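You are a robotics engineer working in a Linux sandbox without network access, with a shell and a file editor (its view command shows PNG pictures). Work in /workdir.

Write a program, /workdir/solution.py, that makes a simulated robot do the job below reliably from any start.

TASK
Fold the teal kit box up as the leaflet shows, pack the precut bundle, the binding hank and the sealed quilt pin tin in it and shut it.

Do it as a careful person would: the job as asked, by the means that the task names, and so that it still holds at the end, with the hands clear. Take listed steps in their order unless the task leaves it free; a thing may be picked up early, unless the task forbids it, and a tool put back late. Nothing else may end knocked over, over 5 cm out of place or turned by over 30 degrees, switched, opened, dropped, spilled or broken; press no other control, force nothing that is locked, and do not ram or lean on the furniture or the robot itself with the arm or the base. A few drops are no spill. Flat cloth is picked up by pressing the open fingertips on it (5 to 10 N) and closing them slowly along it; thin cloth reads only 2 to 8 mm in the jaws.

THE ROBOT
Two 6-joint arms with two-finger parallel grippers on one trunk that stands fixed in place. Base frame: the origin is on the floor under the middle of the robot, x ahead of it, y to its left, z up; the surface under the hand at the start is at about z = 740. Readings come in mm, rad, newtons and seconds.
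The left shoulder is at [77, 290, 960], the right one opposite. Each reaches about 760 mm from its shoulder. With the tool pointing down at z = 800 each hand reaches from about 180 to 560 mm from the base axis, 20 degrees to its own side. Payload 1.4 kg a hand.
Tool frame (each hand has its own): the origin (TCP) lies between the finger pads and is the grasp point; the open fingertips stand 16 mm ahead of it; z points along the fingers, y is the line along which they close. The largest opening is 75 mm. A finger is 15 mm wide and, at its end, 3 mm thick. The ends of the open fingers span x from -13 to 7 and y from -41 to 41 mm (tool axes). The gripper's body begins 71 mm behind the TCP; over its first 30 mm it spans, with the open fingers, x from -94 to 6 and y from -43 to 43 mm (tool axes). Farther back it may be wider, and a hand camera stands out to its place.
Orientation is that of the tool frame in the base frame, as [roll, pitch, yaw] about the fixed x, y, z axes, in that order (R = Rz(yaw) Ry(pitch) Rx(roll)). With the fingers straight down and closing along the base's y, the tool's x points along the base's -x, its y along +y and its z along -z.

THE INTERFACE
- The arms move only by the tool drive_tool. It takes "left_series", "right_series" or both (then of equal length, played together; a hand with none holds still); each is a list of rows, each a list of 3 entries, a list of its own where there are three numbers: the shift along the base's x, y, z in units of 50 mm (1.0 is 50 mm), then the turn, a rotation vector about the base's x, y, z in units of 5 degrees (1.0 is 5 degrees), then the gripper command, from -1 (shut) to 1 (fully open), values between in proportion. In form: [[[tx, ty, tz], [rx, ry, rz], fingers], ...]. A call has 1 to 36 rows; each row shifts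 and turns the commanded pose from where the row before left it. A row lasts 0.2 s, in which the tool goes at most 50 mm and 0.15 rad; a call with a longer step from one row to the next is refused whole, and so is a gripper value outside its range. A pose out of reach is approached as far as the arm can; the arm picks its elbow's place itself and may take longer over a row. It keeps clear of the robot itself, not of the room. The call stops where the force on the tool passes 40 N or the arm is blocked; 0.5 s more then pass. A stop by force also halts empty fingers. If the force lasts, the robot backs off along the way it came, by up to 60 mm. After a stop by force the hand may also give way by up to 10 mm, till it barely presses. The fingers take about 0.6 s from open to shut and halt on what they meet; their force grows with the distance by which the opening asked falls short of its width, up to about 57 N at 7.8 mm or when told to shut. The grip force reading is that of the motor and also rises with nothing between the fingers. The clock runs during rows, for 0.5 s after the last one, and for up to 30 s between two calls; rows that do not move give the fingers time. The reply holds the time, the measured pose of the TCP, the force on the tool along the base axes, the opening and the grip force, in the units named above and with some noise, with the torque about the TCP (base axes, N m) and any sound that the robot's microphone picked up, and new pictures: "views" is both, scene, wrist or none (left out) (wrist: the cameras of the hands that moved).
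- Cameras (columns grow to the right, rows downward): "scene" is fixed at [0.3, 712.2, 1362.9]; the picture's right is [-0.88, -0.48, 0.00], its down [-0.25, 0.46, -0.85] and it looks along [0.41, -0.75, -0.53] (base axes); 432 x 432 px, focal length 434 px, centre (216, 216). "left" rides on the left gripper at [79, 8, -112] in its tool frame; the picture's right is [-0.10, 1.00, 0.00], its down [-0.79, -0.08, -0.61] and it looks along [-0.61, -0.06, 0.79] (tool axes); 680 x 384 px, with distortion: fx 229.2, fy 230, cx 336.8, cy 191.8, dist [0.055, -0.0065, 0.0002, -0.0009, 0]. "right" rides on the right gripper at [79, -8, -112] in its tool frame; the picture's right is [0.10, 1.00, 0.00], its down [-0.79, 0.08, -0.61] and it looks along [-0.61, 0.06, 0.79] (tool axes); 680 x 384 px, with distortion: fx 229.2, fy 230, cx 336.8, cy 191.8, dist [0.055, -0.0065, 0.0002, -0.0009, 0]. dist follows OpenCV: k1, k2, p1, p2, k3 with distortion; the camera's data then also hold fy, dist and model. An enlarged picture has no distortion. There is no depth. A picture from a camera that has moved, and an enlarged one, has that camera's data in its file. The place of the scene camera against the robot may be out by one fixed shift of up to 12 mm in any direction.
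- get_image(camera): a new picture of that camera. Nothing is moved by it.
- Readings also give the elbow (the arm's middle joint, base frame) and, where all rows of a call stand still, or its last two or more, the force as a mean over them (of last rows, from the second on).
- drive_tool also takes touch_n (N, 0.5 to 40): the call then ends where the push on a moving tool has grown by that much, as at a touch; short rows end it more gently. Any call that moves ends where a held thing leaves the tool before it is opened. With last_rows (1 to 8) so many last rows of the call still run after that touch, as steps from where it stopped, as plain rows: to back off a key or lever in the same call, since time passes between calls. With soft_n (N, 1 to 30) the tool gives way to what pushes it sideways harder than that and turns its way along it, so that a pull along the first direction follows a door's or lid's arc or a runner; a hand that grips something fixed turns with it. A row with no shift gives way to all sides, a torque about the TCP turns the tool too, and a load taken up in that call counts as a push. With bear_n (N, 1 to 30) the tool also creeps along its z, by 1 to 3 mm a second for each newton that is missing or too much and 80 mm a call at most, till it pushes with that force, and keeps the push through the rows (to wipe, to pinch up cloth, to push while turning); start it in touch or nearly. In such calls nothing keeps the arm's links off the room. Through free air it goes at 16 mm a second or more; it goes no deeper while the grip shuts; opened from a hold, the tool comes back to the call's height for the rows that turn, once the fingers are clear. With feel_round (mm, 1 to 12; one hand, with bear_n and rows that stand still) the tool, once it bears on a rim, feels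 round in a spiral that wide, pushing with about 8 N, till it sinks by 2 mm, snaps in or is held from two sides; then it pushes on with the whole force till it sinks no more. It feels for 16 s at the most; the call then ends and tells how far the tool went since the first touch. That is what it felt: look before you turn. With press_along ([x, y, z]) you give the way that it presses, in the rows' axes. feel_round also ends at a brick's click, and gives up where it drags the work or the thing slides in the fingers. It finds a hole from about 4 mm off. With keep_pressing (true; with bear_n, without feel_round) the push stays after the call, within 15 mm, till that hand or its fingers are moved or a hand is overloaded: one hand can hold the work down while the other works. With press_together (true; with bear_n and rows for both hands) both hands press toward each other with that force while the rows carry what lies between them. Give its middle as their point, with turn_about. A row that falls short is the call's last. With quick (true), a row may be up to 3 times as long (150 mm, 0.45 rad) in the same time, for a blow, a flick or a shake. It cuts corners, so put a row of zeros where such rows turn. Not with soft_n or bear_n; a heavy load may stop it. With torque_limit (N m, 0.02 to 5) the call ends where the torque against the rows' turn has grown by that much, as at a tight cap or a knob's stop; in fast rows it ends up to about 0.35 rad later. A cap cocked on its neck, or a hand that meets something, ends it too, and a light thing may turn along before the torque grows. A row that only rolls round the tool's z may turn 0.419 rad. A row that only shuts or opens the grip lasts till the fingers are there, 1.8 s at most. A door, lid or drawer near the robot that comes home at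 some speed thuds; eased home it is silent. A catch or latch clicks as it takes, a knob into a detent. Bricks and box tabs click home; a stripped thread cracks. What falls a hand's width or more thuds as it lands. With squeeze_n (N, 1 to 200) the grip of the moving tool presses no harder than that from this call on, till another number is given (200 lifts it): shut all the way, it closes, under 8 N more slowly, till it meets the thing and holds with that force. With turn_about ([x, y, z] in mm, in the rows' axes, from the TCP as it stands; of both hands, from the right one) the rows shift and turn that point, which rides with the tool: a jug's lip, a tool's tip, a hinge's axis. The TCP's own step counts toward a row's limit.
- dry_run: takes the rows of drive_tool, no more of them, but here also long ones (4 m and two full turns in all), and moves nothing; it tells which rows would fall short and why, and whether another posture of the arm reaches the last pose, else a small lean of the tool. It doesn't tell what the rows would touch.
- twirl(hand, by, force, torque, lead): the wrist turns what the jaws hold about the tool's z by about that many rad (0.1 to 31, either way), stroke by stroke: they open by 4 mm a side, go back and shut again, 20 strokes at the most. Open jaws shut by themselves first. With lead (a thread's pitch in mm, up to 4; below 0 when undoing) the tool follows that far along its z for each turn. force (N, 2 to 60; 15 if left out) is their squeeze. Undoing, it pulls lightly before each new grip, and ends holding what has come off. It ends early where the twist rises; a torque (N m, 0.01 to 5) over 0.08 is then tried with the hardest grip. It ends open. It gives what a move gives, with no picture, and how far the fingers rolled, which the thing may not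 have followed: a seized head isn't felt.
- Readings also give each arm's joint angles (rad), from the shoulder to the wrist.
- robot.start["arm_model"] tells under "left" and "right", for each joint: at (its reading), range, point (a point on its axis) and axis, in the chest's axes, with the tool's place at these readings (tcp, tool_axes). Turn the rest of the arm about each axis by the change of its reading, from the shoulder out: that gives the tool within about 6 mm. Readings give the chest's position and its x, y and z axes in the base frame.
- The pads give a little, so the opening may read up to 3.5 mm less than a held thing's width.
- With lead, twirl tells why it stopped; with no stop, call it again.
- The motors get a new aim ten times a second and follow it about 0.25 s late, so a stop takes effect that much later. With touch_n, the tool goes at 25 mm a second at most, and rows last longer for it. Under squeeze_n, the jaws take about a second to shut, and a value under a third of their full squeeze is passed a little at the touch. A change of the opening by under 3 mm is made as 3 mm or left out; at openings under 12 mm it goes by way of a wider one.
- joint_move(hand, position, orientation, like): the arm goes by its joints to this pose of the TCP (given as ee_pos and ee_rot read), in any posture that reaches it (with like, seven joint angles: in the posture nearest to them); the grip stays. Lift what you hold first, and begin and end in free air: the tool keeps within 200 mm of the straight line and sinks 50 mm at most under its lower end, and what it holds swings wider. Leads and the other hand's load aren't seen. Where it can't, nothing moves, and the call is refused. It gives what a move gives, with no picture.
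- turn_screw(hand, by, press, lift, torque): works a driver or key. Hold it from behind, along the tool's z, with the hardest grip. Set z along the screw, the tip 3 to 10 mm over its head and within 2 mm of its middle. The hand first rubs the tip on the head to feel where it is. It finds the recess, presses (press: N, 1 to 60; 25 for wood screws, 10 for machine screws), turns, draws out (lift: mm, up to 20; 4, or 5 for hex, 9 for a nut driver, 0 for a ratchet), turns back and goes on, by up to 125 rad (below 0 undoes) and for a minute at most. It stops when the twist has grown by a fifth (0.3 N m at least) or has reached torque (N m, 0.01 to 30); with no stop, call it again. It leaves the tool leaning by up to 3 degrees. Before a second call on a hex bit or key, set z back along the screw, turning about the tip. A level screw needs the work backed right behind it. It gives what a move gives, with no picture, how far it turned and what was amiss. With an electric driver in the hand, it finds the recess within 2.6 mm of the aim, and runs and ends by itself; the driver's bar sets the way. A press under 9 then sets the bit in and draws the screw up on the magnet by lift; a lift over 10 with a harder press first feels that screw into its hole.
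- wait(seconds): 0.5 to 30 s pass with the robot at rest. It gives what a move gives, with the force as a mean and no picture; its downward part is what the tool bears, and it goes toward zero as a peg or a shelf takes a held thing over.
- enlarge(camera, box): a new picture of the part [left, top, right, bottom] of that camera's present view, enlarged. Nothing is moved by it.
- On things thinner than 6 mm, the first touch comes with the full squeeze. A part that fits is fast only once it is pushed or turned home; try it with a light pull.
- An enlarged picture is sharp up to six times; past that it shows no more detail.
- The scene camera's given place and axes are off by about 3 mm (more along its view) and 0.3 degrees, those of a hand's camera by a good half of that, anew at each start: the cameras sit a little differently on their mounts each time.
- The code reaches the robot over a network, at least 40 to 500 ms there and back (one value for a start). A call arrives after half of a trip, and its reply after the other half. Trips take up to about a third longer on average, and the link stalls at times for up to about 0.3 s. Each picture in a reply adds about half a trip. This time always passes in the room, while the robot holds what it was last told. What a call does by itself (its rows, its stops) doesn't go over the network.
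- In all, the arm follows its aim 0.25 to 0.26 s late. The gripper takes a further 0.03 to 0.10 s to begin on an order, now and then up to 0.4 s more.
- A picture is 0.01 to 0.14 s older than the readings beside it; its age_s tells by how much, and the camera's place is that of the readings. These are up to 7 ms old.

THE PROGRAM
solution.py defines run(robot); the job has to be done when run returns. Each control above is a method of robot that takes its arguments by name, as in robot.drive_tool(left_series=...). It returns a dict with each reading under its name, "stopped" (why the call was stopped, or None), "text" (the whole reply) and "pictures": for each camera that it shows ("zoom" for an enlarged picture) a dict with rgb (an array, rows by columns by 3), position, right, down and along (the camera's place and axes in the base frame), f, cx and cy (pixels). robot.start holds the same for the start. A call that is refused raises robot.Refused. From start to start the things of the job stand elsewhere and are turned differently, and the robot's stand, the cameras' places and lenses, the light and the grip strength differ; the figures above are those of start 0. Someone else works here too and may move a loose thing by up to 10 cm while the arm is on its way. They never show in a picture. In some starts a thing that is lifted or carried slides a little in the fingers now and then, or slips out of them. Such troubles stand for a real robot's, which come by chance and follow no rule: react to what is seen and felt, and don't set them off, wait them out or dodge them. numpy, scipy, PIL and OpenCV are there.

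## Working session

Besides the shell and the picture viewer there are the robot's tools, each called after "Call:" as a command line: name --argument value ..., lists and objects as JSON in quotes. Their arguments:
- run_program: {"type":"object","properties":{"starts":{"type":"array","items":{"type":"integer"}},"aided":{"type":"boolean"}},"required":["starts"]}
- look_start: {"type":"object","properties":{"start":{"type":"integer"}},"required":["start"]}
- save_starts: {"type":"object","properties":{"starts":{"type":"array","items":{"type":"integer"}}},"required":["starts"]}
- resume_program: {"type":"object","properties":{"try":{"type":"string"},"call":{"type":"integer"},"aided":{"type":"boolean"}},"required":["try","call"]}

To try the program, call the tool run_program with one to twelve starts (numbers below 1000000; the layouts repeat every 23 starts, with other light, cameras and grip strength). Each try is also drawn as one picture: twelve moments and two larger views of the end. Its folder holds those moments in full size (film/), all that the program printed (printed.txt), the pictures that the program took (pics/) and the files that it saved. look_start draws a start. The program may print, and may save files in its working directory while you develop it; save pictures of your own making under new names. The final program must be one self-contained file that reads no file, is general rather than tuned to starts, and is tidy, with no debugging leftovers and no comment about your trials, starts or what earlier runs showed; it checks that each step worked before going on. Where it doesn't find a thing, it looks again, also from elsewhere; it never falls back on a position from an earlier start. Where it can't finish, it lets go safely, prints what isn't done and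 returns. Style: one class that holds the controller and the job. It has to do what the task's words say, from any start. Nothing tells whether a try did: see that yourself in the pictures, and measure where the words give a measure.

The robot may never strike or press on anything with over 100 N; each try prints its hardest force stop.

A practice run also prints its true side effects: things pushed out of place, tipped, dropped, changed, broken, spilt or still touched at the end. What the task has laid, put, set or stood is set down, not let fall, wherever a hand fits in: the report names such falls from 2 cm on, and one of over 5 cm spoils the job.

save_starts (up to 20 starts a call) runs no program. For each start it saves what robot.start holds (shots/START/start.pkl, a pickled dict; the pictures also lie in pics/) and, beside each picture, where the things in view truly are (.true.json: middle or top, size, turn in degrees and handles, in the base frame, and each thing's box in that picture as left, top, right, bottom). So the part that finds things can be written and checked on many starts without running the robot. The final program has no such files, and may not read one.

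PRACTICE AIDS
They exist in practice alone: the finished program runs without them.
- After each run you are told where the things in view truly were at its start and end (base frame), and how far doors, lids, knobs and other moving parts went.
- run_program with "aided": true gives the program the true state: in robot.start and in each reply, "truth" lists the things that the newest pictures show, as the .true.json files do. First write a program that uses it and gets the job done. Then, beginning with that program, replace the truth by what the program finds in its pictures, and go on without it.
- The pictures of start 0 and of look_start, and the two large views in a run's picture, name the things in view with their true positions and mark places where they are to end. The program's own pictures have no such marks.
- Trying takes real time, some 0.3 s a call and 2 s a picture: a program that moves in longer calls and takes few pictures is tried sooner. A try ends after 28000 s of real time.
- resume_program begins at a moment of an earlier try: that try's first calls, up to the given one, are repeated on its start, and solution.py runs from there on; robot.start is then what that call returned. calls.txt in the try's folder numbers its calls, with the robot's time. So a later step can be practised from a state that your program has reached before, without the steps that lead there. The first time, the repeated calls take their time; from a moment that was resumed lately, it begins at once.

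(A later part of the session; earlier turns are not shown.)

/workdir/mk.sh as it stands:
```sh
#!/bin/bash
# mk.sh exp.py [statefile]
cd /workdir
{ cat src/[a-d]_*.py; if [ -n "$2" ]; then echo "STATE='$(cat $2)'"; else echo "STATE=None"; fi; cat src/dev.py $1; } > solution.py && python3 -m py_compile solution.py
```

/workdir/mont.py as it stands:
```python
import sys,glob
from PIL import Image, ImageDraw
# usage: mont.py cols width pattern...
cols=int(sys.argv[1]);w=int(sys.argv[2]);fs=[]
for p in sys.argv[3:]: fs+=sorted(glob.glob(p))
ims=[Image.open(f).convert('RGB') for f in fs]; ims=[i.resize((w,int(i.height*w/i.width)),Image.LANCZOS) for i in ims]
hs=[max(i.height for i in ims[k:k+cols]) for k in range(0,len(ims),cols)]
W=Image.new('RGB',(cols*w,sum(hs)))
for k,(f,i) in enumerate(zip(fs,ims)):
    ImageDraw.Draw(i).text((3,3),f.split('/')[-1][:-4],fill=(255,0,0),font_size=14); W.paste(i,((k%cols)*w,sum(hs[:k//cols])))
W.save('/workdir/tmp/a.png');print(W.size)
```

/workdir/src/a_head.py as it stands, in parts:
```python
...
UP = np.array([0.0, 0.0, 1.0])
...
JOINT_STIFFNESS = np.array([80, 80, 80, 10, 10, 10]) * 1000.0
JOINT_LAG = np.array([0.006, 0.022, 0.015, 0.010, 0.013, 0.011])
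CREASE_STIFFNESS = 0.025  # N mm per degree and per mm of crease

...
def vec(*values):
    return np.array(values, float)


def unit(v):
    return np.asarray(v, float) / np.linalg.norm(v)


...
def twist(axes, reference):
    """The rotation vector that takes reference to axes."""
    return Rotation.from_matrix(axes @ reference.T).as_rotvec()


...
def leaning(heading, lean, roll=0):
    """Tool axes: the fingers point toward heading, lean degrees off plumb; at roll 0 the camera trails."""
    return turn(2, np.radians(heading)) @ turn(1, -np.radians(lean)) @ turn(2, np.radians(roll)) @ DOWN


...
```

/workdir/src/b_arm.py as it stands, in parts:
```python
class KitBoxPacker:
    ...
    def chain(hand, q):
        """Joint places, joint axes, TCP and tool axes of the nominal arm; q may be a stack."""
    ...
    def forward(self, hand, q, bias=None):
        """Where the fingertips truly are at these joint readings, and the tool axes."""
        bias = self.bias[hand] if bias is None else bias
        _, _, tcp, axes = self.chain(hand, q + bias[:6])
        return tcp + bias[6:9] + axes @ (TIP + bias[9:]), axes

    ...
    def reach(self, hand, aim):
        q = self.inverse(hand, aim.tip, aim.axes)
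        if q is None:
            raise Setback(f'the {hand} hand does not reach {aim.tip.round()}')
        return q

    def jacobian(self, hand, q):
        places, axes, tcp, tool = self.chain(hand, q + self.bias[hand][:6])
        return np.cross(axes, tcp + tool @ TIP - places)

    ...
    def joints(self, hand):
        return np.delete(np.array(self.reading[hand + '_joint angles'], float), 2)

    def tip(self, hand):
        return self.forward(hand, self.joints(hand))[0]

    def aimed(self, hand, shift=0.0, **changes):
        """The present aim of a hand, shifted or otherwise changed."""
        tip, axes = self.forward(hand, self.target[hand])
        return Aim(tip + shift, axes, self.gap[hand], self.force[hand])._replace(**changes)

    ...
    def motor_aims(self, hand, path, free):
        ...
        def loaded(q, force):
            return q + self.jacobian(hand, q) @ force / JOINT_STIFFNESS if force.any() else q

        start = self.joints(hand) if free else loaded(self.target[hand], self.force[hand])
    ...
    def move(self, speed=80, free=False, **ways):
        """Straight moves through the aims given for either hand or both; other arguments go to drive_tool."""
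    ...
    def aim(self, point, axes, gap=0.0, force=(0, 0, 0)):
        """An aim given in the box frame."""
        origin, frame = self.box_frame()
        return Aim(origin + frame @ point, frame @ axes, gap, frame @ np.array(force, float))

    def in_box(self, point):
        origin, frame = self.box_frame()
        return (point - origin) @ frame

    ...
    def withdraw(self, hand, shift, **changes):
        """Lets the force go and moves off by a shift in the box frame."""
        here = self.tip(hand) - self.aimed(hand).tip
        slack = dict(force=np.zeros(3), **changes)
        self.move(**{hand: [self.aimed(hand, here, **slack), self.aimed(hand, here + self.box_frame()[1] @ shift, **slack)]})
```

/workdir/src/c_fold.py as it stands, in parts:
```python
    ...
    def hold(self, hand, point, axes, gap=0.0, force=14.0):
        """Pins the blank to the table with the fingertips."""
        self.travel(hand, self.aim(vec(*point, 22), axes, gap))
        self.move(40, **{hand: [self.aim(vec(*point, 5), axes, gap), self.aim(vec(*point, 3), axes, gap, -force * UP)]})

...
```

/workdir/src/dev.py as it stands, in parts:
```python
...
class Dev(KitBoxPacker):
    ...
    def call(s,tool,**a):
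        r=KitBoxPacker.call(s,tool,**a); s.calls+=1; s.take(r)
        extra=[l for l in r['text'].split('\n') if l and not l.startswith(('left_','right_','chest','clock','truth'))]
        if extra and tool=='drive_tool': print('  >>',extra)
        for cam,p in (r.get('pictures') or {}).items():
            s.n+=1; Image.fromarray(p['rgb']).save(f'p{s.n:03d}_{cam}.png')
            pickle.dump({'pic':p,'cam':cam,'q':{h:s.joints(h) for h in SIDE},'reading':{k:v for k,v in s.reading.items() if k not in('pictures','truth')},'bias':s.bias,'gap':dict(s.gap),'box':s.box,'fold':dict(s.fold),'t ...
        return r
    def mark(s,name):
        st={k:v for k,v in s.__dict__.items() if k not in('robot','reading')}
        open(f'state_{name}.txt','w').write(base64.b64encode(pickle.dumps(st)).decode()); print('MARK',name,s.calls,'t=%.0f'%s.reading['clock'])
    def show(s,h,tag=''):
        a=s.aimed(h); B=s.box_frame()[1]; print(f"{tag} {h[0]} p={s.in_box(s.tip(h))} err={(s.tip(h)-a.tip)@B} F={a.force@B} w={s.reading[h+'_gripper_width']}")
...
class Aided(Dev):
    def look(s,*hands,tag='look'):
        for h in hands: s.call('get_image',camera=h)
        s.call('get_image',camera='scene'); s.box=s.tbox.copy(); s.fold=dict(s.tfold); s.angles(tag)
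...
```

```bash
cd /workdir && cat src/model0.py src/lib1.py src/geo.py src/opt.py; ls runs/020_start19 runs/020_start19/*; cat runs/020_start19/calls.txt | tail -20
```

```text
def mirror(half): return half+[(-x,y) for x,y in half[::-1]]
def flip(poly,sx,sy): return [(sx*x,sy*y) for x,y in poly][::sx*sy]
EAR=[(95,61.8),(145.3,61.8),(149.3,66.2),(149.3,99),(124.3,112.7),(95,114.7)]
WING=[(87,119.5),(97.5,121.7),(107.5,129),(120.5,145),(135.7,167.5),(135.7,207),(87,224)]
# name: parent, hinge point, hinge axis, outline (anticlockwise from above)
PANELS={'base':(None,None,None,[(98.2,-59),(98.2,59),(-98.2,59),(-98.2,-59)]),
 'front':('base',(0,-59),(-1,0),mirror([(4,-107.3),(8.6,-110.6),(10.5,-116.5),(95.5,-116.5),(95.5,-59)])),
 'back':('base',(0,59),(1,0),mirror([(95.3,59),(95.3,117.2)])),
 'lid':('back',(0,117.2),(1,0),mirror([(87.3,117.2),(87.3,231.7)])),
 'tuck':('lid',(0,231.7),(1,0),mirror([(82.5,231.7),(82.5,261),(80.8,269.4),(76,276.6),(69,281.3),(60.5,283)]))}
for n,sx in (('R',1),('L',-1)):
    PANELS['fear'+n]=('front',(95*sx,0),(0,-sx),flip(EAR,sx,-1))
    PANELS['bear'+n]=('back',(95*sx,0),(0,-sx),flip(EAR,sx,1))
    PANELS['wing'+n]=('lid',(87*sx,0),(0,-sx),flip(WING,sx,1))
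    PANELS['outer'+n]=('base',(98.2*sx,0),(0,-sx),flip([(98.2,-59),(104,-60.3),(156.4,-60.3),(156.4,60.3),(104,60.3),(98.2,59)],sx,1))
    PANELS['top'+n]=('outer'+n,(156.4*sx,0),(0,-sx),flip([(156.4,-56),(163.1,-56),(163.1,56),(156.4,56)],sx,1))
    PANELS['inner'+n]=('top'+n,(163.1*sx,0),(0,-sx),flip([(163.1,-56),(219,-53.3),(219,53.3),(163.1,56)],sx,1))
SLOTS=[flip([(89.5,18.7),(89.5,43),(93.8,43),(93.8,18.7)],sx,sy) for sx in (1,-1) for sy in (1,-1)]
def inside(poly,P):
    poly=np.asarray(poly,float); a=poly; b=np.roll(poly,-1,0); x=P[...,0,None]; y=P[...,1,None]
    with np.errstate(all='ignore'):
        return (((a[:,1]>y)!=(b[:,1]>y))&(x<a[:,0]+(y-a[:,1])*(b[:,0]-a[:,0])/(b[:,1]-a[:,1]))).sum(-1)%2==1
def flat_edges(step=3):
    pts=[];nor=[]
    for poly in [p[3] for p in PANELS.values()]+SLOTS:
        for a,b in zip(poly,poly[1:]+poly[:1]):
            a=V(*a);b=V(*b);L=np.linalg.norm(b-a);t=(b-a)/L;n=V(t[1],-t[0]);k=max(1,int(L/step))
            for i in range(k):
                p=a+(b-a)*(i+.5)/k
                if poly not in SLOTS and any(inside(q[3],p+n*e) for q in PANELS.values() for e in (.7,2.5)): continue
                if poly in SLOTS and L<10: continue
                pts.append([*p,3]);nor.append([*n,0])
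    return np.array(pts),np.array(nor)
def tealness(rgb):
    f=rgb.astype('f4'); return (np.minimum(f[...,1],f[...,2]*1.15)-f[...,0])/(f[...,1]+25)
from scipy.optimize import least_squares
import base64
KP=V(80,80,80,10,10,10)
FRIC=V(6,22,15,10,13,11)/1000
E_,N_=flat_edges()
def moved(c,x):
    R=Rot.from_rotvec(x[3:]).as_matrix(); return c|{'position':c['position']+x[:3],'right':R@c['right'],'down':R@c['down'],'along':R@c['along']}
def pnp(c,o,B):
    T=cv2.GaussianBlur(tealness(c['rgb']),(0,0),.6); x=np.zeros(6); P=o+E_@B.T; Pn=o+(E_+N_*.5)@B.T
    lev=np.percentile(T[T>.15],50)
    for rng_ in (24,16,10,6,4,3,3):
        cc=moved(c,x); u=project(cc,P); n=project(cc,Pn)-u; n/=np.linalg.norm(n,axis=1)[:,None]+1e-9
        s=np.arange(-rng_-2,rng_+2.1,.25); S=(u[:,None]+n[:,None]*s[None,:,None]).astype('f4')
        prof=cv2.remap(T,S[...,0],S[...,1],cv2.INTER_LINEAR,borderValue=np.nan)
        g=prof[:,:-8]-prof[:,8:]; g=np.nan_to_num(g); k=np.argmax(g*np.exp(-.5*(s[4:-4]/rng_)**2),1); off=s[4:-4][k]; st=g[np.arange(len(k)),k]
        m=u+n*off[:,None]
        ok=(st>lev*.3)&~((m[:,1]>155+np.abs(m[:,0]-337)*.9-8)&(np.abs(m[:,0]-337)<140))
        r=least_squares(lambda x:((project(moved(c,x),P[ok])-m[ok])*n[ok]).sum(1),x,loss='cauchy',f_scale=rng_/8,x_scale=[1,1,1,.004,.004,.004]); x=r.x
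    return x,r.fun,ok
def jac(h,q,P):
    p,R,pts,ax=fk(h,q,True); return np.cross(ax,P-pts)
TIP=V(0,0,16)
def nat(h,p,pitch,tilt=0,roll=0):
    k=SIDE[h]; return Rz(np.arctan2(p[1]-300*k,p[0]-60))@Ry(-rad(pitch))@Rx(k*rad(tilt))@Rz(k*rad(roll))@DOWN
class Ctl(Dev):
    def __init__(s,robot,state=None):
        s.robot=robot; s.r=robot.start; s.log=[]; s.T={}
        if state: s.__dict__.update(pickle.loads(base64.b64decode(state)))
        else:
            s.n=0; s.calls=0; s.scene={k:v for k,v in robot.start['pictures']['scene'].items() if k!='rgb'}
            s.qc={h:s.q(h) for h in SIDE}; s.qd={h:s.q(h) for h in SIDE}; s.g={h:s.r[h+'_gripper_width'] for h in SIDE}
            s.lag={h:np.array([-FRIC,FRIC]) for h in SIDE}; s.off={h:np.zeros(6) for h in SIDE}; s.cal={h:np.zeros(12) for h in SIDE}; s.Fd={h:np.zeros(3) for h in SIDE}
        s.take(robot.start)
    @property
    def cmd(s): return {h:fk(h,s.qc[h]) for h in SIDE}
    def take(s,r):
        Dev.take(s,r)
        if r is not s.robot.start: s.calls+=1
    def mark(s,name):
        st={k:v for k,v in s.__dict__.items() if k not in('robot','r','log')}; st['scene']={k:v for k,v in s.scene.items() if k!='rgb'}
        open(f'state_{name}.txt','w').write(base64.b64encode(pickle.dumps(st)).decode()); print('MARK',name,s.calls)
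    def tfk(s,h,q,cal=None):
        c=s.cal[h] if cal is None else cal; p,R=fk(h,q+c[:6]); return p+c[6:9]+R@(TIP+c[9:12]),R
    def tik(s,h,p,R):
        c=s.cal[h]; q=ik(h,p-c[6:9]-R@(TIP+c[9:12]),R); return None if q is None else q-c[:6]
    def at(s,h): return s.tfk(h,s.q(h))
    def aim(s,h): return s.tfk(h,s.qd[h])
    def marg(s,h,p,R):
        q=s.tik(h,p,R); return -9 if q is None else min((q-LIM[:,0]).min(),(LIM[:,1]-q).min())
    def go(s,left=None,right=None,v=100,w=0.5,hold=1,learn=False,fix=0,**kw):
        """waypoints (tip,R,g,F)"""
        W={h:(x if isinstance(x,list) else [x]) for h,x in (('left',left),('right',right)) if x is not None}
        n=max(len(x) for x in W.values()); path={h:[] for h in W}
        cur={h:[*s.aim(h),s.g[h],s.Fd[h]] for h in W}
        for k in range(n):
            seg={}; m=1
            for h,x in W.items():
                t=tuple(x[min(k,len(x)-1)]); t=t+(None,)*(4-len(t)); t=[c if a is None else np.asarray(a,float) for a,c in zip(t,cur[h])]
                dp=t[0]-cur[h][0]; dr=Rot.from_matrix(t[1]@cur[h][1].T).as_rotvec()
                m=max(m,np.linalg.norm(dp)/(v*.2),np.linalg.norm(dr)/(w*.2),np.linalg.norm(t[3]-cur[h][3])/3); seg[h]=(dp,dr,t)
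            m=int(np.ceil(m-1e-6))
            for h,(dp,dr,t) in seg.items():
                c=cur[h]
                for f in np.arange(1,m+1)/m:
                    p=c[0]+dp*f; R=Rot.from_rotvec(dr*f).as_matrix()@c[1]; q=s.tik(h,p,R)
                    if s.marg(h,p,R)<0.02: raise ValueError(f'unreachable {h} {p} {q}')
                    path[h].append((q,c[2]+(t[2]-c[2])*f,c[3]+(t[3]-c[3])*f,p))
                cur[h]=t
        out=s.play(path,hold,learn,**kw)
        for i in range(fix):
            bad=[h for h in W if np.linalg.norm(s.at(h)[0]-cur[h][0])>1.0 and not cur[h][3].any()]
            if not bad or out: break
            out=s.play({h:[path[h][-1]] for h in bad},1,True,measured=True)
        return out
    def play(s,path,hold,learn,measured=False,**kw):
        rows={}; Q={}; dirs={}; q0={}
        for h,pa in path.items():
            q0[h]=s.q(h); push=lambda q,F,p: jac(h,q,p)@F/1000/KP
            qs=np.array([(s.q(h) if measured or learn else s.qd[h]+push(s.qd[h],s.Fd[h],s.aim(h)[0]))]+[q+push(q,F,p) for q,g,F,p in pa])
            qc=qs[1:].copy(); dirs[h]=np.zeros(6,int)
            for j in range(6):
                d=np.sign(np.diff(qs[:,j])); off=np.clip(s.qc[h][j]-qs[0,j],*s.lag[h][:,j]) if measured or learn else s.off[h][j]; a=0
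                while a<len(d):
                    b=a
                    while b+1<len(d) and d[b+1]*d[a]>=0: b+=1
                    if abs(qs[b+1,j]-qs[a,j])>(.0015 if j<3 else .003):
                        sg=int(qs[b+1,j]>qs[a,j]); off=s.lag[h][sg,j]; dirs[h][j]=2*sg-1
                    qc[a:b+1,j]+=off; a=b+1
                s.off[h][j]=off
            qc=np.clip(qc,LIM[:,0]+.005,LIM[:,1]-.005)
            Q[h]=list(qc)+[qc[-1]]*hold; G=[a[1] for a in pa]+[pa[-1][1]]*hold; rows[h]=[]; prev=fk(h,s.qc[h])
            for q,g in zip(Q[h],G):
                nx=fk(h,q); rows[h].append([list((nx[0]-prev[0])/50),list(deg(Rot.from_matrix(nx[1]@prev[1].T).as_rotvec())/5),float(np.clip(g/37.5-1,-1,1))]); prev=nx
            s.qd[h]=pa[-1][0]; s.g[h]=float(pa[-1][1]); s.Fd[h]=pa[-1][2]
        N=len(rows[h]); big=any(np.linalg.norm(r[0])>.999 or np.linalg.norm(r[1])>1.71 for x in rows.values() for r in x)
        if big: kw['quick']=True
        for a in range(0,N,36):
            s.r=s.robot.drive_tool(**{h+'_series':rows[h][a:a+36] for h in rows},**kw); s.take(s.r)
            for h in rows: s.qc[h]=Q[h][min(a+36,N)-1]
            extra=[l for l in s.r['text'].split('\n') if not l.startswith(('left_','right_','chest','clock','left joints','right joints','truth'))]
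            if extra: print('  >>',extra)
            s.log.append({k:v for k,v in s.r.items() if k!='pictures'}|{'qc':dict(s.qc),'qd':dict(s.qd)})
            if s.r['stopped'] or 'out of reach' in s.r['text']:
                s.done(); raise RuntimeError(s.r['stopped'] or 'short')
        if learn:
            for h in rows:
                q=s.q(h)
                for j in range(6):
                    d=dirs[h][j]
                    if not d or s.Fd[h].any(): continue
                    k=(d+1)//2; lag=s.qc[h][j]-q[j]
                    if abs(q[j]-q0[h][j])>.001: s.lag[h][k,j]+=.6*(lag-s.lag[h][k,j])
                    else: s.lag[h][k,j]+=.7*(lag-s.lag[h][k,j])
    def servo(s,h,way,lim=10,gain=.8,v=40,tol=2.5,tries=2,tag=None,mask=None):
        for k,wp in enumerate(way):
            wp=tuple(wp)+(None,)*(3-len(wp))
            for t in range(tries):
                s.go(**{h:wp+(s.Fd[h],)},v=v,hold=0) if t==0 else s.go(**{h:wp+(F,)},v=v,hold=0)
                p,R=s.at(h); a=s.aim(h)[0]; J=jac(h,s.q(h),p); C=J.T@(J/KP[:,None])/1000; e=a-p
                if np.linalg.norm(e)<tol: break
                F=s.Fd[h]+gain*np.linalg.solve(C,e); F*=min(1,lim/np.linalg.norm(F))
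            if tag is not None: s.show(h,f'{tag}{k}')
    def show(s,h,tag=''):
        p,R=s.at(h); a,Ra=s.aim(h); o,B=s.box()
        print(f"{tag} {h[0]} p={B.T@(p-o)} err={B.T@(p-a)} rot={deg(Rot.from_matrix(R@Ra.T).as_rotvec()).round()} Fd={B.T@s.Fd[h]} w={s.r[h+'_gripper_width']}")
    def calibrate(s):
        o,B=s.box(); c=o+B@V(0,50,0)
        park={h:(V(300,k*380,930),nat(h,V(300,k*380,930),15),0) for h,k in SIDE.items()}
        s.go(**park,learn=True)
        for h,k in SIDE.items():
            D=[]
            for dx,dy,z,pitch,tilt,roll in [(-40,100,860,20,0,0),(-80,40,830,15,15,-50),(-20,120,810,12,-20,-90),(-60,-40,790,30,-10,-30),(-20,0,790,30,20,30),(-120,60,830,5,0,60),(-60,120,790,0,-15,90),(-30,30,850,30,0,10)]:
                p=V(c[0]+dx,c[1]+k*dy,z); R=nat(h,p,pitch,tilt,roll)
                if s.marg(h,p,R)<.06: print('skip',h,dx,dy); continue
                s.go(**{h:(p,R,0)},learn=True,hold=2); pic=s.snap(h,'cal'); x,res,ok=pnp(pic,o,B)
                pr,Rr=s.pose(h); dR=Rot.from_rotvec(x[3:]).as_matrix()
                if ok.sum()>150 and np.median(np.abs(res))<.4: D.append((s.q(h),pic['position']+x[:3]+dR@(pr+Rr@TIP-pic['position']),dR@Rr))
            def f(c):
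                out=[c/V(*[.06]*6,6,6,6,1.5,1.5,1.5)]
                for q,p,R in D:
                    a,A=s.tfk(h,q,c); out.append(np.r_[a-p,deg(Rot.from_matrix(A@R.T).as_rotvec())*3])
                return np.concatenate(out)
            r=least_squares(f,np.zeros(12),loss='soft_l1'); s.cal[h]=r.x
            print(h,len(D),deg(r.x[:6]),r.x[6:],'rms',np.sqrt((r.fun[12:].reshape(-1,6)**2).mean(0)),'lag',(s.lag[h]*1000).round().tolist())
            s.go(**{h:park[h]},learn=True)
# offline geometry: hand model in tip frame, articulated box, clearances, drawing
exec(open('/workdir/src/lib0.py').read()); exec(open('/workdir/src/model0.py').read())
from scipy.spatial import ConvexHull, cKDTree
TIP=V(0,0,16)
def rot(ax,a): return Rot.from_rotvec(np.asarray(ax,float)*a).as_matrix()
def frames(ang):
    F={}
    for n,(par,hp,ax,poly) in PANELS.items():
        if par is None: F[n]=(np.eye(3),np.zeros(3)); continue
        R=rot([*ax,0],rad(ang.get(n,0))); h=V(*hp,1.5); Rp,tp=F[par]; F[n]=(Rp@R,Rp@(h-R@h)+tp)
    return F
def on(ang,n,x,y,z=1.5): R,t=frames(ang)[n]; return R@V(x,y,z)+t
def polydist(poly,P):
    a=np.asarray(poly,float); b=np.roll(a,-1,0); d=b-a; w=P[:,None]-a
    t=np.clip((w*d).sum(-1)/(d*d).sum(-1),0,1); D=np.linalg.norm(w-t[...,None]*d,axis=-1).min(1)
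    return np.where(inside(poly,P),0,D)
def boxdist(ang,P,skip=()):
    best=np.full(len(P),999.); who=np.zeros(len(P),int); names=list(PANELS)
    for i,(n,(R,t)) in enumerate(frames(ang).items()):
        if n in skip: continue
        Q=(P-t)@R; dz=np.abs(Q[:,2]-1.5)-1.5; m=dz<np.minimum(best,40)
        if not m.any(): continue
        d=np.hypot(polydist(PANELS[n][3],Q[m,:2]),np.maximum(dz[m],0)); k=np.where(m)[0][d<best[m]]; who[k]=i; best[m]=np.minimum(best[m],d)
    return best,who
def boxv(x,y,z): return np.array([[a,b,c] for a in x for b in y for c in z],float)
def pieces(g):
    out=[]
    for s in (1,-1):
        v=[]
        for d,x0,t in ((0,-5,3),(29,-34,6.5),(53,-58,15)):
            v+=[[6,0,-d],[x0,0,-d],[6,t,-d],[x0,min(t,8),-d]]
        v=np.array(v,float); v[:,1]=s*(v[:,1]+g/2); out.append(v)
        v=np.array([[6,0,-53],[6,15,-53],[-58,0,-53],[-58,8,-53],[-103,0,-66],[-103,10,-66],[-103,0,-74],[-103,12,-74],[6,0,-74],[6,23,-74]],float); v[:,1]=s*(v[:,1]+g/2); out.append(v)
    out.append(boxv((-100,3),(-43,43),(-74,-108)))
    a=np.linspace(0,2*np.pi,10,endpoint=False); out.append(np.array([[-44+30*np.cos(t),30*np.sin(t),z] for t in a for z in (-108,-205)]))
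    out.append(boxv((-16,70),(-10,10),(-122,-150))); out.append(boxv((64,94),(-21,21),(-113,-143)))
    return out
def surf(v,step):
    H=ConvexHull(v); P=[]
    for a,b,c in v[H.simplices]:
        n=int(max(np.linalg.norm(b-a),np.linalg.norm(c-a),np.linalg.norm(c-b))/step)+1
        P+=[a+(b-a)*i/n+(c-a)*j/n for i in range(n+1) for j in range(n+1-i)]
    P=np.array(P); _,k=np.unique(np.round(P/step*1.3),axis=0,return_index=True); return np.r_[P[k],v]
_H={}
def hand(g):
    g=round(g/5)*5
    if g not in _H: _H[g]=np.concatenate([surf(v,4 if i in(0,2) else 8) for i,v in enumerate(pieces(g))])
    return _H[g]
def armpts(h,q):
    p,R,pts,ax=fk(h,q,True); out=[]
    for a,b,r in ((pts[1],pts[2],42),(pts[2],pts[3],36),(pts[3],pts[4],34)):
        out+=[[*(a+(b-a)*t),r] for t in np.linspace(0,1,9)]
    return np.array(out)
class World:
    def __init__(s,cx,cy,yaw): s.o=V(cx,cy,740); s.B=Rz(rad(yaw))
    def q(s,h,p,R): return ik(h,s.o+s.B@(p-R@TIP),s.B@R)
    def marg(s,h,p,R): return margin(h,s.o+s.B@(p-R@TIP),s.B@R)
    def clear(s,ang,p,R,g,skip=(),free=14,boxin=None):
        """clearance of the hand except its finger ends; near the ends the need is scaled down"""
        H=hand(g); H=H[-H[:,2]>free]; P=H@R.T+p; d,w=boxdist(ang,P,skip); sc=np.maximum(1,60/-H[:,2]); d=d*sc; z=P[:,2]*sc
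        i=d.argmin(); return (d[i],list(PANELS)[w[i]],H[i].round()) if d[i]<z.min() else (z.min(),'table',H[z.argmin()].round())
    def cloud(s,h,p,R,g):
        q=s.q(h,p,R); H=hand(g)[::3]@R.T+p; A=armpts(h,q); A[:,:3]=(A[:,:3]-s.o)@s.B
        return H,A
    def gap(s,a,b):
        Ha,Aa=s.cloud(*a); Hb,Ab=s.cloud(*b); Ta,Tb=cKDTree(Ha),cKDTree(Hb)
        return min(Ta.query(Hb)[0].min(),(Ta.query(Ab[:,:3])[0]-Ab[:,3]).min(),(Tb.query(Aa[:,:3])[0]-Aa[:,3]).min(),
                   (np.linalg.norm(Aa[:,None,:3]-Ab[:,:3],axis=-1)-Aa[:,3,None]-Ab[:,3]).min())
    def armclear(s,ang,h,p,R):
        A=s.cloud(h,p,R,0)[1]; return (boxdist(ang,A[:,:3])[0]-A[:,3]).min()
    def draw(s,ang,hands,az=-60,el=30,size=420,span=620):
        a,e=rad(az),rad(el); view=V(np.cos(e)*np.cos(a),np.cos(e)*np.sin(a),np.sin(e)); rt=V(-np.sin(a),np.cos(a),0); up=np.cross(view,rt)
        tri=[]
        def add(v,col):
            H=ConvexHull(v)
            for t,eq in zip(v[H.simplices],H.equations):
                if eq[:3]@view>0: tri.append((t,np.array(col)*(.45+.55*abs(eq[:3]@unit(view+V(0,0,.8)+.5*rt)))))
        for n,(R,t) in frames(ang).items(): add(np.array([[x,y,z] for x,y in PANELS[n][3] for z in(0,3)])@R.T+t,(40,190,190))
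        for h,p,R,g in hands:
            for v in pieces(g): add(v@R.T+p,(230,120,90) if h=='left' else (130,130,240))
        img=np.full((size,size,3),235,np.uint8); Zb=np.full((size,size),-1e9); yy,xx=np.mgrid[:size,:size]
        for t,col in tri:
            t=t-V(0,20,60); u=np.c_[t@rt,-t@up]*size/span+size/2; m=np.zeros((size,size),np.uint8); cv2.fillConvexPoly(m,np.round(u*16).astype('i4'),1,shift=4)
            try: c=np.linalg.solve(np.c_[u,np.ones(3)],t@view)
            except Exception: continue
            k=m>0; z=np.clip(c[0]*xx[k]+c[1]*yy[k]+c[2],(t@view).min(),(t@view).max()); ok=z>Zb[k]; Zb[yy[k][ok],xx[k][ok]]=z[ok]; img[yy[k][ok],xx[k][ok]]=col
        return img
def ori(az,lean,roll):
    """tool leans by lean toward where it points (azimuth az, box frame); roll 0: camera on the low (trailing) side"""
    return Rz(rad(az))@Ry(-rad(lean))@Rz(rad(roll))@DOWN
def sheet(ims,cols=3):
    while len(ims)%cols: ims.append(ims[0]*0)
    Image.fromarray(np.vstack([np.hstack(ims[i:i+cols]) for i in range(0,len(ims),cols)])).save('/workdir/tmp/a.png')
def rep(W,tag,ang,*hands,skip=()):
    s=f'{tag:>8}'
    for h,p,R,g in hands:
        m=W.marg(h,p,R); c=W.clear(ang,p,R,g,skip); s+=f' | {h[0]} {p.round()} m={m:.2f} c={c[0]:.0f} {c[1]}{c[2]}'
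        if m>-9: a=W.armclear(ang,h,p,R); s+=f' arm={a:.0f}' if a<15 else ''
    if len(hands)==2 and all(W.marg(*x[:3])>-9 for x in hands): s+=f' | gap={W.gap(*hands):.0f}'
    print(s)
exec(open('/workdir/src/geo.py').read())
_L={}
def lite(g):
    g=round(g/5)*5
    if g not in _L: _L[g]=np.concatenate([surf(v,8 if i in(0,2) else 18) for i,v in enumerate(pieces(g))])
    return _L[g]
hand=lite
_F={}; frames0=frames
def frames(ang):
    k=tuple(sorted(ang.items()))
    if k not in _F: _F[k]=frames0(ang)
    return _F[k]
def score(Ws,states,skip={}):
    v=[]
    for ang,*hands in states:
        ok=True
        for h,p,R,g in hands:
            ms=[W.marg(h,p,R) for W in Ws]; v.append(max(min(ms),-1)/.2); ok&=ms[0]>-9
            H=hand(g); H=H[-H[:,2]>14]; P=H@R.T+p; d,_=boxdist(ang,P,skip.get(h,())); sc=np.maximum(1,60/-H[:,2])
            v.append((d*sc).min()/12-.05*(d<1.5).sum()); v.append(((P[:,2]-3)*sc).min()/6)
        if len(hands)==2 and ok: v.append((Ws[0].gap(*hands)-28)/14)
    v=np.array(v); return -np.log(np.exp(-4*np.clip(v,-30,2)).sum())/4
def search(f,x0,sd,n=14,pop=24,seed=0,lo=None,hi=None):
    rng=np.random.default_rng(seed); m=np.array(x0,float); sd=np.array(sd,float); best=(f(m),m)
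    for i in range(n):
        X=m+sd*rng.standard_normal((pop,len(m))); X[0]=best[1]
        if lo is not None: X=np.clip(X,lo,hi)
        s=np.array([f(x) for x in X]); k=np.argsort(-s)[:pop//4]
        if s[k[0]]>best[0]: best=(s[k[0]],X[k[0]])
        sd=.6*sd+.4*np.sqrt(((X[k]-m)**2).mean(0)); m=X[k].mean(0)
    return best
def worlds(cx,cy,yaw): return [World(cx,cy,yaw),World(cx+20,cy-15,yaw+6),World(cx+20,cy+15,yaw-6),World(cx-20,cy,yaw)]
def lerp(a,b,t): return np.asarray(a)*(1-t)+np.asarray(b)*t
def solve(tag,Ws,make,starts,sd,skip={},**kw):
    for x0 in starts:
        s,x=search(lambda x:score(Ws,make(x),skip),x0,sd,**kw); print(tag,'score %.2f'%s,np.round(x).astype(int).tolist())
        yield s,x
def best(tag,Ws,make,starts,sd,skip={},**kw):
    s,x=max(solve(tag,Ws,make,starts,sd,skip,**kw),key=lambda r:r[0])
    for i,(ang,*hands) in enumerate(make(x)): rep(Ws[0],i,ang,*hands)
    return x
runs/020_start19/calls.txt
runs/020_start19/film.png
runs/020_start19/p017_scene.pkl
runs/020_start19/p017_scene.png
runs/020_start19/p018_scene.pkl
runs/020_start19/p018_scene.png
runs/020_start19/printed.txt
runs/020_start19/solution.py
runs/020_start19/state_a.txt

runs/020_start19:
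calls.txt
film
film.png
p017_scene.pkl
p017_scene.png
p018_scene.pkl
p018_scene.png
pics
printed.txt
solution.py
state_a.txt

runs/020_start19/film:
00_68s.png
01_73s.png
02_73s.png
03_73s.png
04_80s.png
05_80s.png
06_85s.png
07_85s.png
08_90s.png
09_96s.png
10_96s.png
11_98s.png

runs/020_start19/pics:
048_scene.json
048_scene.png
058_scene.json
058_scene.png
27 56.7 s drive_tool
28 56.8 s get_image
29 59.7 s drive_tool
30 59.8 s get_image
31 62.7 s drive_tool
32 62.8 s get_image
33 67.5 s drive_tool
34 67.6 s get_image
35 72.7 s drive_tool
36 72.8 s get_image
37 76.6 s drive_tool
38 79.8 s drive_tool
39 81.4 s drive_tool
40 84.5 s drive_tool
41 85.4 s drive_tool
42 87.0 s drive_tool
43 90.2 s drive_tool
44 90.3 s get_image
45 95.5 s drive_tool
46 98.3 s drive_tool
```

View /workdir/start0/pics/000_scene.png

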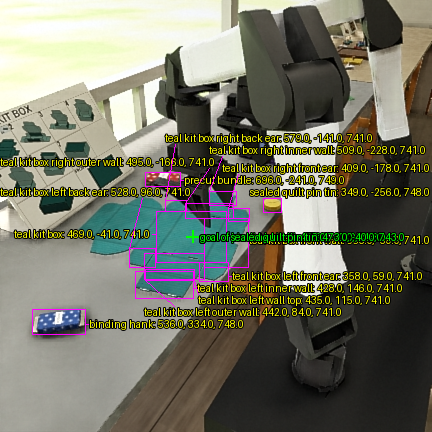

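```bash
cd /workdir && cut -c1-260 runs/020_start19/printed.txt | tail -30; python3 mont.py 4 300 'runs/020_start19/film/*.png'
```

```text
  >> ["right joints allow a turn about the tool's z of: [2.269, -1.92]"]
  >> ["left joints allow a turn about the tool's z of: [2.094, -2.094]", "right joints allow a turn about the tool's z of: [2.269, -1.92]"]
  >> ["left joints allow a turn about the tool's z of: [2.967, -1.222]", "right joints allow a turn about the tool's z of: [2.793, -1.222]"]
  >> ["left joints allow a turn about the tool's z of: [2.967, -1.222]", "right joints allow a turn about the tool's z of: [2.793, -1.222]"]
  >> ["left joints allow a turn about the tool's z of: [2.967, -1.222]", "right joints allow a turn about the tool's z of: [2.793, -1.222]"]
  >> ["left joints allow a turn about the tool's z of: [2.094, -2.094]"]
look [448. -20. -58.] 0 
MARK a 44 t=90
  >> ["right joints allow a turn about the tool's z of: [3.665, -0.349]"]
  >> ["right joints allow a turn about the tool's z of: [3.84, -0.349]", 'stops so far: 1', 'stopped in row 8 (right hand): the arm was blocked; the commanded pose is now the measured one']
Traceback (most recent call last):
  File "solution.py", line 571, in run
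    d.fold_back_wall(); d.mark('b')
    ~~~~~~~~~~~~~~~~^^
  File "solution.py", line 495, in fold_back_wall
    self.hold('right', (-60, -2), leaning(112, 58, 90))
    ~~~~~~~~~^^^^^^^^^^^^^^^^^^^^^^^^^^^^^^^^^^^^^^^^^^
  File "solution.py", line 422, in hold
    self.move(40, **{hand: [self.aim(vec(*point, 5), axes, gap), self.aim(vec(*point, 3), axes, gap, -force * UP)]})
    ~~~~~~~~~^^^^^^^^^^^^^^^^^^^^^^^^^^^^^^^^^^^^^^^^^^^^^^^^^^^^^^^^^^^^^^^^^^^^^^^^^^^^^^^^^^^^^^^^^^^^^^^^^^^^^^^
  File "solution.py", line 271, in move
    self.play(paths, free, **options)
    ~~~~~~~~~^^^^^^^^^^^^^^^^^^^^^^^^
  File "solution.py", line 245, in play
    raise Setback(f'a move was cut short ({reply["stopped"] or "out of reach"})')
<run_path>.Setback: a move was cut short (stopped in row 8 (right hand): the arm was blocked; the commanded pose is now the measured one)
(1200, 561)
```

View /workdir/tmp/a.png

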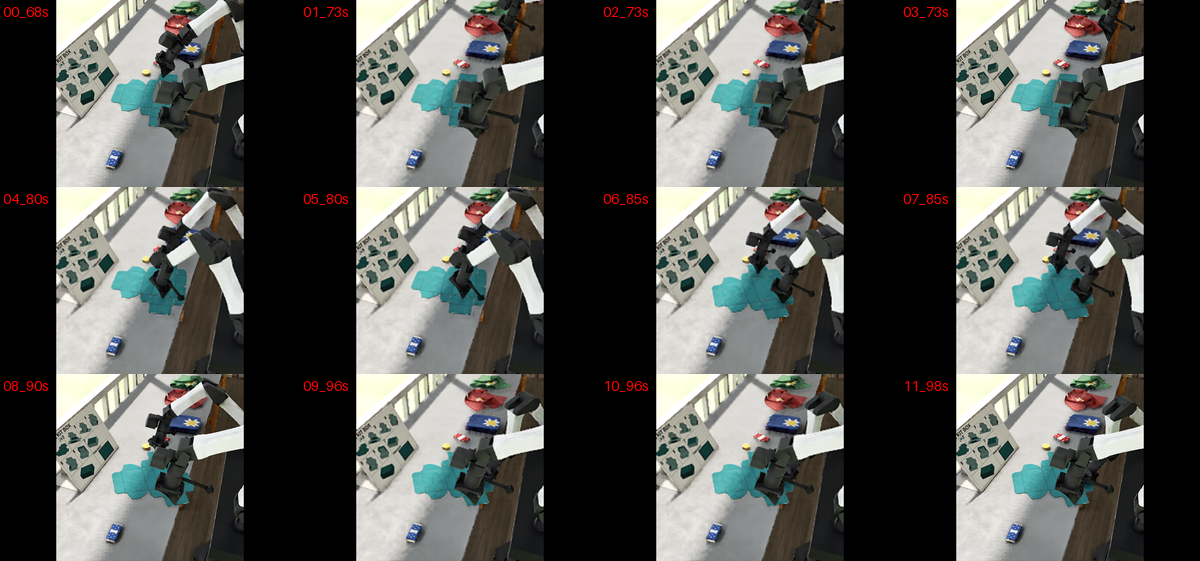

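```bash
cd /workdir && cat > tmp/off.py <<'E'
import sys,glob,pickle,base64
src=''.join(open(f).read() for f in sorted(glob.glob('/workdir/src/[a-d]_*.py')))
exec(src)
np.set_printoptions(precision=1,suppress=True,linewidth=200)
class Fake:
    start=pickle.load(open('/workdir/shots/19/start.pkl','rb'))
def fresh(state=None):
    d=KitBoxPacker(Fake())
    if state: d.__dict__.update(pickle.loads(base64.b64decode(open(state).read())))
    return d
E
cat > tmp/t1.py <<'E'
exec(open('/workdir/tmp/off.py').read())
d=fresh('runs/020_start19/state_a.txt')
def rep(hand,a):
    q=d.reach(hand,a); qc=q+d.jacobian(hand,q)@a.force/JOINT_STIFFNESS
    _,_,p,R=d.chain(hand,np.array([q,qc])); print(a.force,np.linalg.norm(p[1]-p[0]).round(),np.linalg.norm(twist(R[1],R[0])).round(2),((qc-q)*1000).round())
for f in (7,10.5,14): rep('right',d.aim(vec(-60,-2,3),leaning(112,58,90),0,-f*UP))
d.box=vec(463,-45,-81)
for f in (18,20):
  for l in (17,31): rep('right',d.aim(vec(60,0,3),leaning(110,l,0),0,-f*UP))
E
python3 tmp/t1.py; grep -n "18\|20" src/old/*.py | grep -i "V(0,0,-" | tail -5 | cut -c1-220
```

```text
[ 0.  0. -7.] 70.0 0.23 [  0.  41.  23. 156.  -4.  26.]
[  0.    0.  -10.5] 104.0 0.34 [  0.  62.  35. 234.  -5.  39.]
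[  0.   0. -14.] 139.0 0.45 [  0.  82.  47. 312.  -7.  52.]
[  0.   0. -18.] 77.0 0.22 [  0. 101.  56.  59.   2.  -0.]
[  0.   0. -18.] 107.0 0.33 [  0. 101.  62. 169.  10.   0.]
[  0.   0. -20.] 85.0 0.24 [  0. 112.  62.  65.   2.  -0.]
[  0.   0. -20.] 118.0 0.37 [  0. 112.  69. 187.  11.   0.]
```

```bash
cd /workdir && python3 - <<'E'
s=open('src/dev.py').read()
s=s.replace("if l and not l.startswith(('left_','right_','chest','clock','truth'))]","if l and not l.startswith(('left_','right_','left joints','right joints','chest','clock','truth','stops so far'))]")
open('src/dev.py','w').write(s)
E
cat > src/e1.py <<'E'
def run(robot):
    d=Aided(robot)
    def dist(h):
        _,_,p,R=d.chain(h,np.array([d.joints(h),d.command[h]])); return np.linalg.norm(p[1]-p[0]).round(),np.linalg.norm(twist(R[1],R[0])).round(2),((d.command[h]-d.joints(h))*1000).round()
    for axes,pt in ((leaning(112,58,90),(-60,-2)),(leaning(110,15,0),(40,0))):
        d.hold('right',pt,axes,force=3)
        try:
            for f in np.arange(4.5,30,1.5):
                d.move(right=d.aimed('right',force=-f*UP)); print(f,dist('right'),d.reading['right_contact_force'],d.in_box(d.tip('right')))
        except Setback as e: print(e)
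        d.withdraw('right',(0,0,30))
E
./mk.sh src/e1.py runs/020_start19/state_a.txt
```

```text
(no output)
```

Call:
resume_program --try "020_start19" --call 44 --aided true

```text
start 19: the program ran to its end; ended at 124 s after 26 calls; force stops 0; side effects: none; picture: runs/021_start19/film.png
truly, at the start (base frame, mm): teal kit box middle [463.0, -45.0, 741.0], turned -81.0 degrees; precut bundle middle [567.0, -341.0, 749.0], turned 65.0 degrees; teal kit box inside top [466.0, -44.0, 743.0], turned -81.0 degrees; binding hank middle [555.0, 411.0, 748.0], turned -178.0 degrees; sealed quilt pin tin middle [630.0, -224.0, 748.0], turned -167.0 degrees; teal kit box left front ear middle [357.0, 61.0, 741.0], turned to -0.0 degrees (shut 90.0, open 0.0); teal kit box left wall top middle [437.0, 113.0, 741.0], turned to 0.0 degrees (shut 90.0, open 0.0); teal kit box left inner wall middle [432.0, 144.0, 741.0], turned to 0.0 degrees (shut 90.0, open 0.0); teal kit box left outer wall middle [442.0, 81.0, 741.0], turned to -0.0 degrees (shut 90.0, open 0.0); teal kit box right front ear middle [396.0, -178.0, 741.0], turned to -0.0 degrees (shut 90.0, open 0.0); teal kit box front wall middle [376.0, -59.0, 741.0], turned to 0.0 degrees (shut 90.0, open 0.0); teal kit box left back ear middle [529.0, 88.0, 741.0], turned to 0.0 degrees (shut 90.0, open 0.0); teal kit box right outer wall middle [483.0, -171.0, 741.0], turned to -0.0 degrees (shut 90.0, open 0.0); teal kit box right wall top middle [488.0, -203.0, 741.0], turned to 0.0 degrees (shut 90.0, open 0.0); teal kit box right inner wall middle [493.0, -234.0, 741.0], turned to 0.0 degrees (shut 90.0, open 0.0); teal kit box back wall middle [550.0, -31.0, 741.0], turned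 to -0.0 degrees (shut 90.0, open 0.0)
truly, at the end (base frame, mm): teal kit box middle [448.0, -20.0, 742.0], turned -58.0 degrees; teal kit box inside top [451.0, -18.0, 743.0], turned -58.0 degrees; binding hank middle [555.0, 411.0, 748.0], turned -178.0 degrees; sealed quilt pin tin middle [630.0, -224.0, 748.0], turned -167.0 degrees; teal kit box front wall middle [373.0, -66.0, 742.0], turned to 0.0 degrees (shut 90.0, open 0.0); teal kit box right outer wall middle [514.0, -129.0, 742.0], turned to 0.0 degrees (shut 90.0, open 0.0); teal kit box right front ear middle [437.0, -169.0, 742.0], turned to 0.0 degrees (shut 90.0, open 0.0); teal kit box back wall middle [523.0, 26.0, 742.0], turned to -0.0 degrees (shut 90.0, open 0.0); teal kit box right wall top middle [531.0, -156.0, 742.0], turned to 0.1 degrees (shut 90.0, open 0.0); teal kit box right back ear middle [585.0, -78.0, 742.0], turned to 0.0 degrees (shut 90.0, open 0.0); teal kit box right inner wall middle [548.0, -184.0, 742.0], turned to -0.0 degrees (shut 90.0, open 0.0); teal kit box left outer wall middle [381.0, 89.0, 742.0], turned to 0.0 degrees (shut 90.0, open 0.0); teal kit box left front ear middle [311.0, 38.0, 742.0], turned to 0.0 degrees (shut 90.0, open 0.0); teal kit box left back ear middle [458.0, 128.0, 742.0], turned to 0.0 degrees (shut 90.0, open 0.0); teal kit box lid middle [597.0, 71.0, 741.0], turned to -0.0 degrees (shut 90.0, open 0.0); teal kit box left wall top middle [364.0, 116.0, 742.0], turned to 0.1 degrees (shut 90.0, open 0.0)
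truly, parts that move: teal kit box left front ear turns from 90 (shut) to 0 (open) degrees: -0 at the start, -0 to -0 on the way, 0 at the end; teal kit box left wall top turns from 90 (shut) to 0 (open) degrees: 0 at the start, 0 to 0.1 on the way, 0.1 at the end; teal kit box left inner wall turns from 90 (shut) to 0 (open) degrees: 0 at the start, 0 to 0 on the way, -0 at the end; teal kit box left outer wall turns from 90 (shut) to 0 (open) degrees: -0 at the start, -0 to -0 on the way, 0 at the end; teal kit box right front ear turns from 90 (shut) to 0 (open) degrees: -0 at the start, -0 to -0 on the way, 0 at the end; teal kit box front wall turns from 90 (shut) to 0 (open) degrees: 0 at the start, 0 to 0 on the way, 0 at the end; teal kit box left back ear turns from 90 (shut) to 0 (open) degrees: 0 at the start, 0 to 0 on the way, 0 at the end; teal kit box right outer wall turns from 90 (shut) to 0 (open) degrees: -0 at the start, -0 to -0 on the way, 0 at the end
] [-55.5  -4.6   4.8]
  >> ['stopped in row 1 (right hand): the arm was blocked (hand on something outside); the commanded pose is now the measured one']
a move was cut short (stopped in row 1 (right hand): the arm was blocked (hand on something outside); the commanded pose is now the measured one)
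4.5 (np.float64(32.0), np.float64(0.09), array([ 7., 51., 16., 15., 19., 14.])) [-2.1, -1.9, 7.9] [39.8 -2.8  4.2]
6.0 (np.float64(38.0), np.float64(0.1), array([ 5., 58., 23., 18., 18., 14.])) [-5.4, -4.0, 9.9] [39.2 -2.7  3.8]
7.5 (np.float64(44.0), np.float64(0.11), array([ 7., 62., 34., 12., 18., 14.])) [-6.4, -3.4, 11.6] [40.1 -3.4  3.5]
9.0 (np.float64(50.0), np.float64(0.13), array([ 7., 71., 37., 15., 18., 16.])) [-1.0, -0.6, 12.5] [40.2 -4.1  3. ]
10.5 (np.float64(56.0), np.float64(0.14), array([ 7., 80., 42., 19., 17., 14.])) [-3.4, -2.6, 13.8] [40.3 -4.2  3. ]
12.0 (np.float64(62.0), np.float64(0.16), array([ 7., 89., 46., 22., 18., 14.])) [-3.0, -1.8, 15.8] [40.3 -4.2  3. ]
13.5 (np.float64(68.0), np.float64(0.17), array([ 9., 97., 49., 25., 18., 16.])) [1.2, 0.5, 17.5] [41.3 -4.9  2.5]
15.0 (np.float64(74.0), np.float64(0.19), array([  9., 106.,  54.,  28.,  18.,  16.])) [1.0, 0.2, 18.6] [41.3 -4.9  2.5]
16.5 (np.float64(80.0), np.float64(0.21), array([  7., 115.,  58.,  30.,  17.,  16.])) [-2.3, -1.3, 19.9] [40.6 -5.4  2.4]
18.0 (np.float64(85.0), np.float64(0.22), array([  9., 124.,  61.,  33.,  17.,  16.])) [-0.1, -0.5, 21.8] [41.5 -6.2  2. ]
19.5 (np.float64(91.0), np.float64(0.23), array([  7., 129.,  73.,  29.,  15.,  16.])) [-2.3, -1.0, 24.2] [41.  -6.1  2.2]
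21.0 (np.float64(95.0), np.float64(0.25), array([  7., 138.,  72.,  33.,  15.,  16.])) [-0.3, -0.6, 24.5] [40.8 -7.9  0.9]
22.5 (np.float64(101.0), np.float64(0.26), array([  9., 147.,  75.,  36.,  14.,  16.])) [1.7, 1.0, 26.1] [42.1 -8.7  0.5]
24.0 (np.float64(104.0), np.float64(0.27), array([  9., 151.,  80.,  37.,  14.,  16.])) [0.3, -0.7, 26.9] [ 42.  -10.3  -1.9]
25.5 (np.float64(108.0), np.float64(0.28), array([  9., 155.,  83.,  42.,  13.,  16.])) [2.2, 1.2, 29.0] [ 42.2 -11.1  -3.9]
27.0 (np.float64(114.0), np.float64(0.3), array([  7., 164.,  89.,  43.,  13.,  16.])) [-1.6, -2.0, 29.2] [ 41.2 -11.4  -3.7]
  >> ['stopped in row 1 (right hand): the arm was blocked (hand on something outside); the commanded pose is now the measured one']
a move was cut short (stopped in row 1 (right hand): the arm was blocked (hand on something outside); the commanded pose is now the measured one)
```

```bash
cd /workdir && sed 's/np.float64//g' runs/021_start19/printed.txt | head -12
```

```text
4.5 ((62.0), (0.19), array([  7.,  53.,  18., 111.,   0.,  18.])) [0.0, -1.6, 9.1] [-56.   -4.    5.2]
6.0 ((76.0), (0.23), array([  7.,  62.,  21., 145.,  -3.,  26.])) [-1.0, -1.6, 10.3] [-55.5  -4.6   4.8]
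  >> ['stopped in row 1 (right hand): the arm was blocked (hand on something outside); the commanded pose is now the measured one']
a move was cut short (stopped in row 1 (right hand): the arm was blocked (hand on something outside); the commanded pose is now the measured one)
4.5 ((32.0), (0.09), array([ 7., 51., 16., 15., 19., 14.])) [-2.1, -1.9, 7.9] [39.8 -2.8  4.2]
6.0 ((38.0), (0.1), array([ 5., 58., 23., 18., 18., 14.])) [-5.4, -4.0, 9.9] [39.2 -2.7  3.8]
7.5 ((44.0), (0.11), array([ 7., 62., 34., 12., 18., 14.])) [-6.4, -3.4, 11.6] [40.1 -3.4  3.5]
9.0 ((50.0), (0.13), array([ 7., 71., 37., 15., 18., 16.])) [-1.0, -0.6, 12.5] [40.2 -4.1  3. ]
10.5 ((56.0), (0.14), array([ 7., 80., 42., 19., 17., 14.])) [-3.4, -2.6, 13.8] [40.3 -4.2  3. ]
12.0 ((62.0), (0.16), array([ 7., 89., 46., 22., 18., 14.])) [-3.0, -1.8, 15.8] [40.3 -4.2  3. ]
13.5 ((68.0), (0.17), array([ 9., 97., 49., 25., 18., 16.])) [1.2, 0.5, 17.5] [41.3 -4.9  2.5]
15.0 ((74.0), (0.19), array([  9., 106.,  54.,  28.,  18.,  16.])) [1.0, 0.2, 18.6] [41.3 -4.9  2.5]
```

```bash
cd /workdir && python3 - <<'E'
s=open('src/b_arm.py').read()
s=s.replace("""            return q + self.jacobian(hand, q) @ force / JOINT_STIFFNESS if force.any() else q
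""","""            wind = self.jacobian(hand, q) @ force / JOINT_STIFFNESS
            return q + wind / max(1, (np.abs(wind) / (MOST_WIND - JOINT_LAG)).max())
""")
open('src/b_arm.py','w').write(s)
s=open('src/a_head.py').read()
s=s.replace("CREASE_STIFFNESS =","MOST_WIND = 0.155  # rad between a joint and its command; with more the arm counts as blocked\nCREASE_STIFFNESS =")
open('src/a_head.py','w').write(s)
E
cat > src/e1.py <<'E'
def run(robot):
    d=Aided(robot); d.look()
    def drag1(hand,pt,axes,gap,f,goal):
        d.hold(hand,pt,axes,gap,f); start=d.box.copy(); way=[]; d.show(hand,'down')
        for t in np.linspace(0,1,6):
            d.box=start+t*(goal-start); way.append(d.aim(vec(*pt,3),axes,gap,-f*UP))
        d.move(60,**{hand:[b._replace(force=b.force+0.4*f*unit(b.tip-a.tip)) for a,b in zip(way,way[1:])]})
        d.show(hand,'end'); print('rot err',np.degrees(twist(d.forward(hand,d.joints(hand))[1],way[-1].axes)))
        d.withdraw(hand,(0,0,30)); d.look(hand,tag=f'goal {goal}')
    drag1('right',(50,0),leaning(110,8,0),70,8,vec(420,-40,-88))
    drag1('right',(50,0),leaning(130,8,0),70,5,vec(440,-60,-58))
    drag1('right',(50,0),leaning(110,8,0),0,8,vec(440,-20,-58))
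    drag1('right',(50,0),leaning(110,25,0),70,8,vec(430,-20,-45))
    d.mark('a')
E
./mk.sh src/e1.py runs/020_start19/state_a.txt
```

```text
(no output)
```

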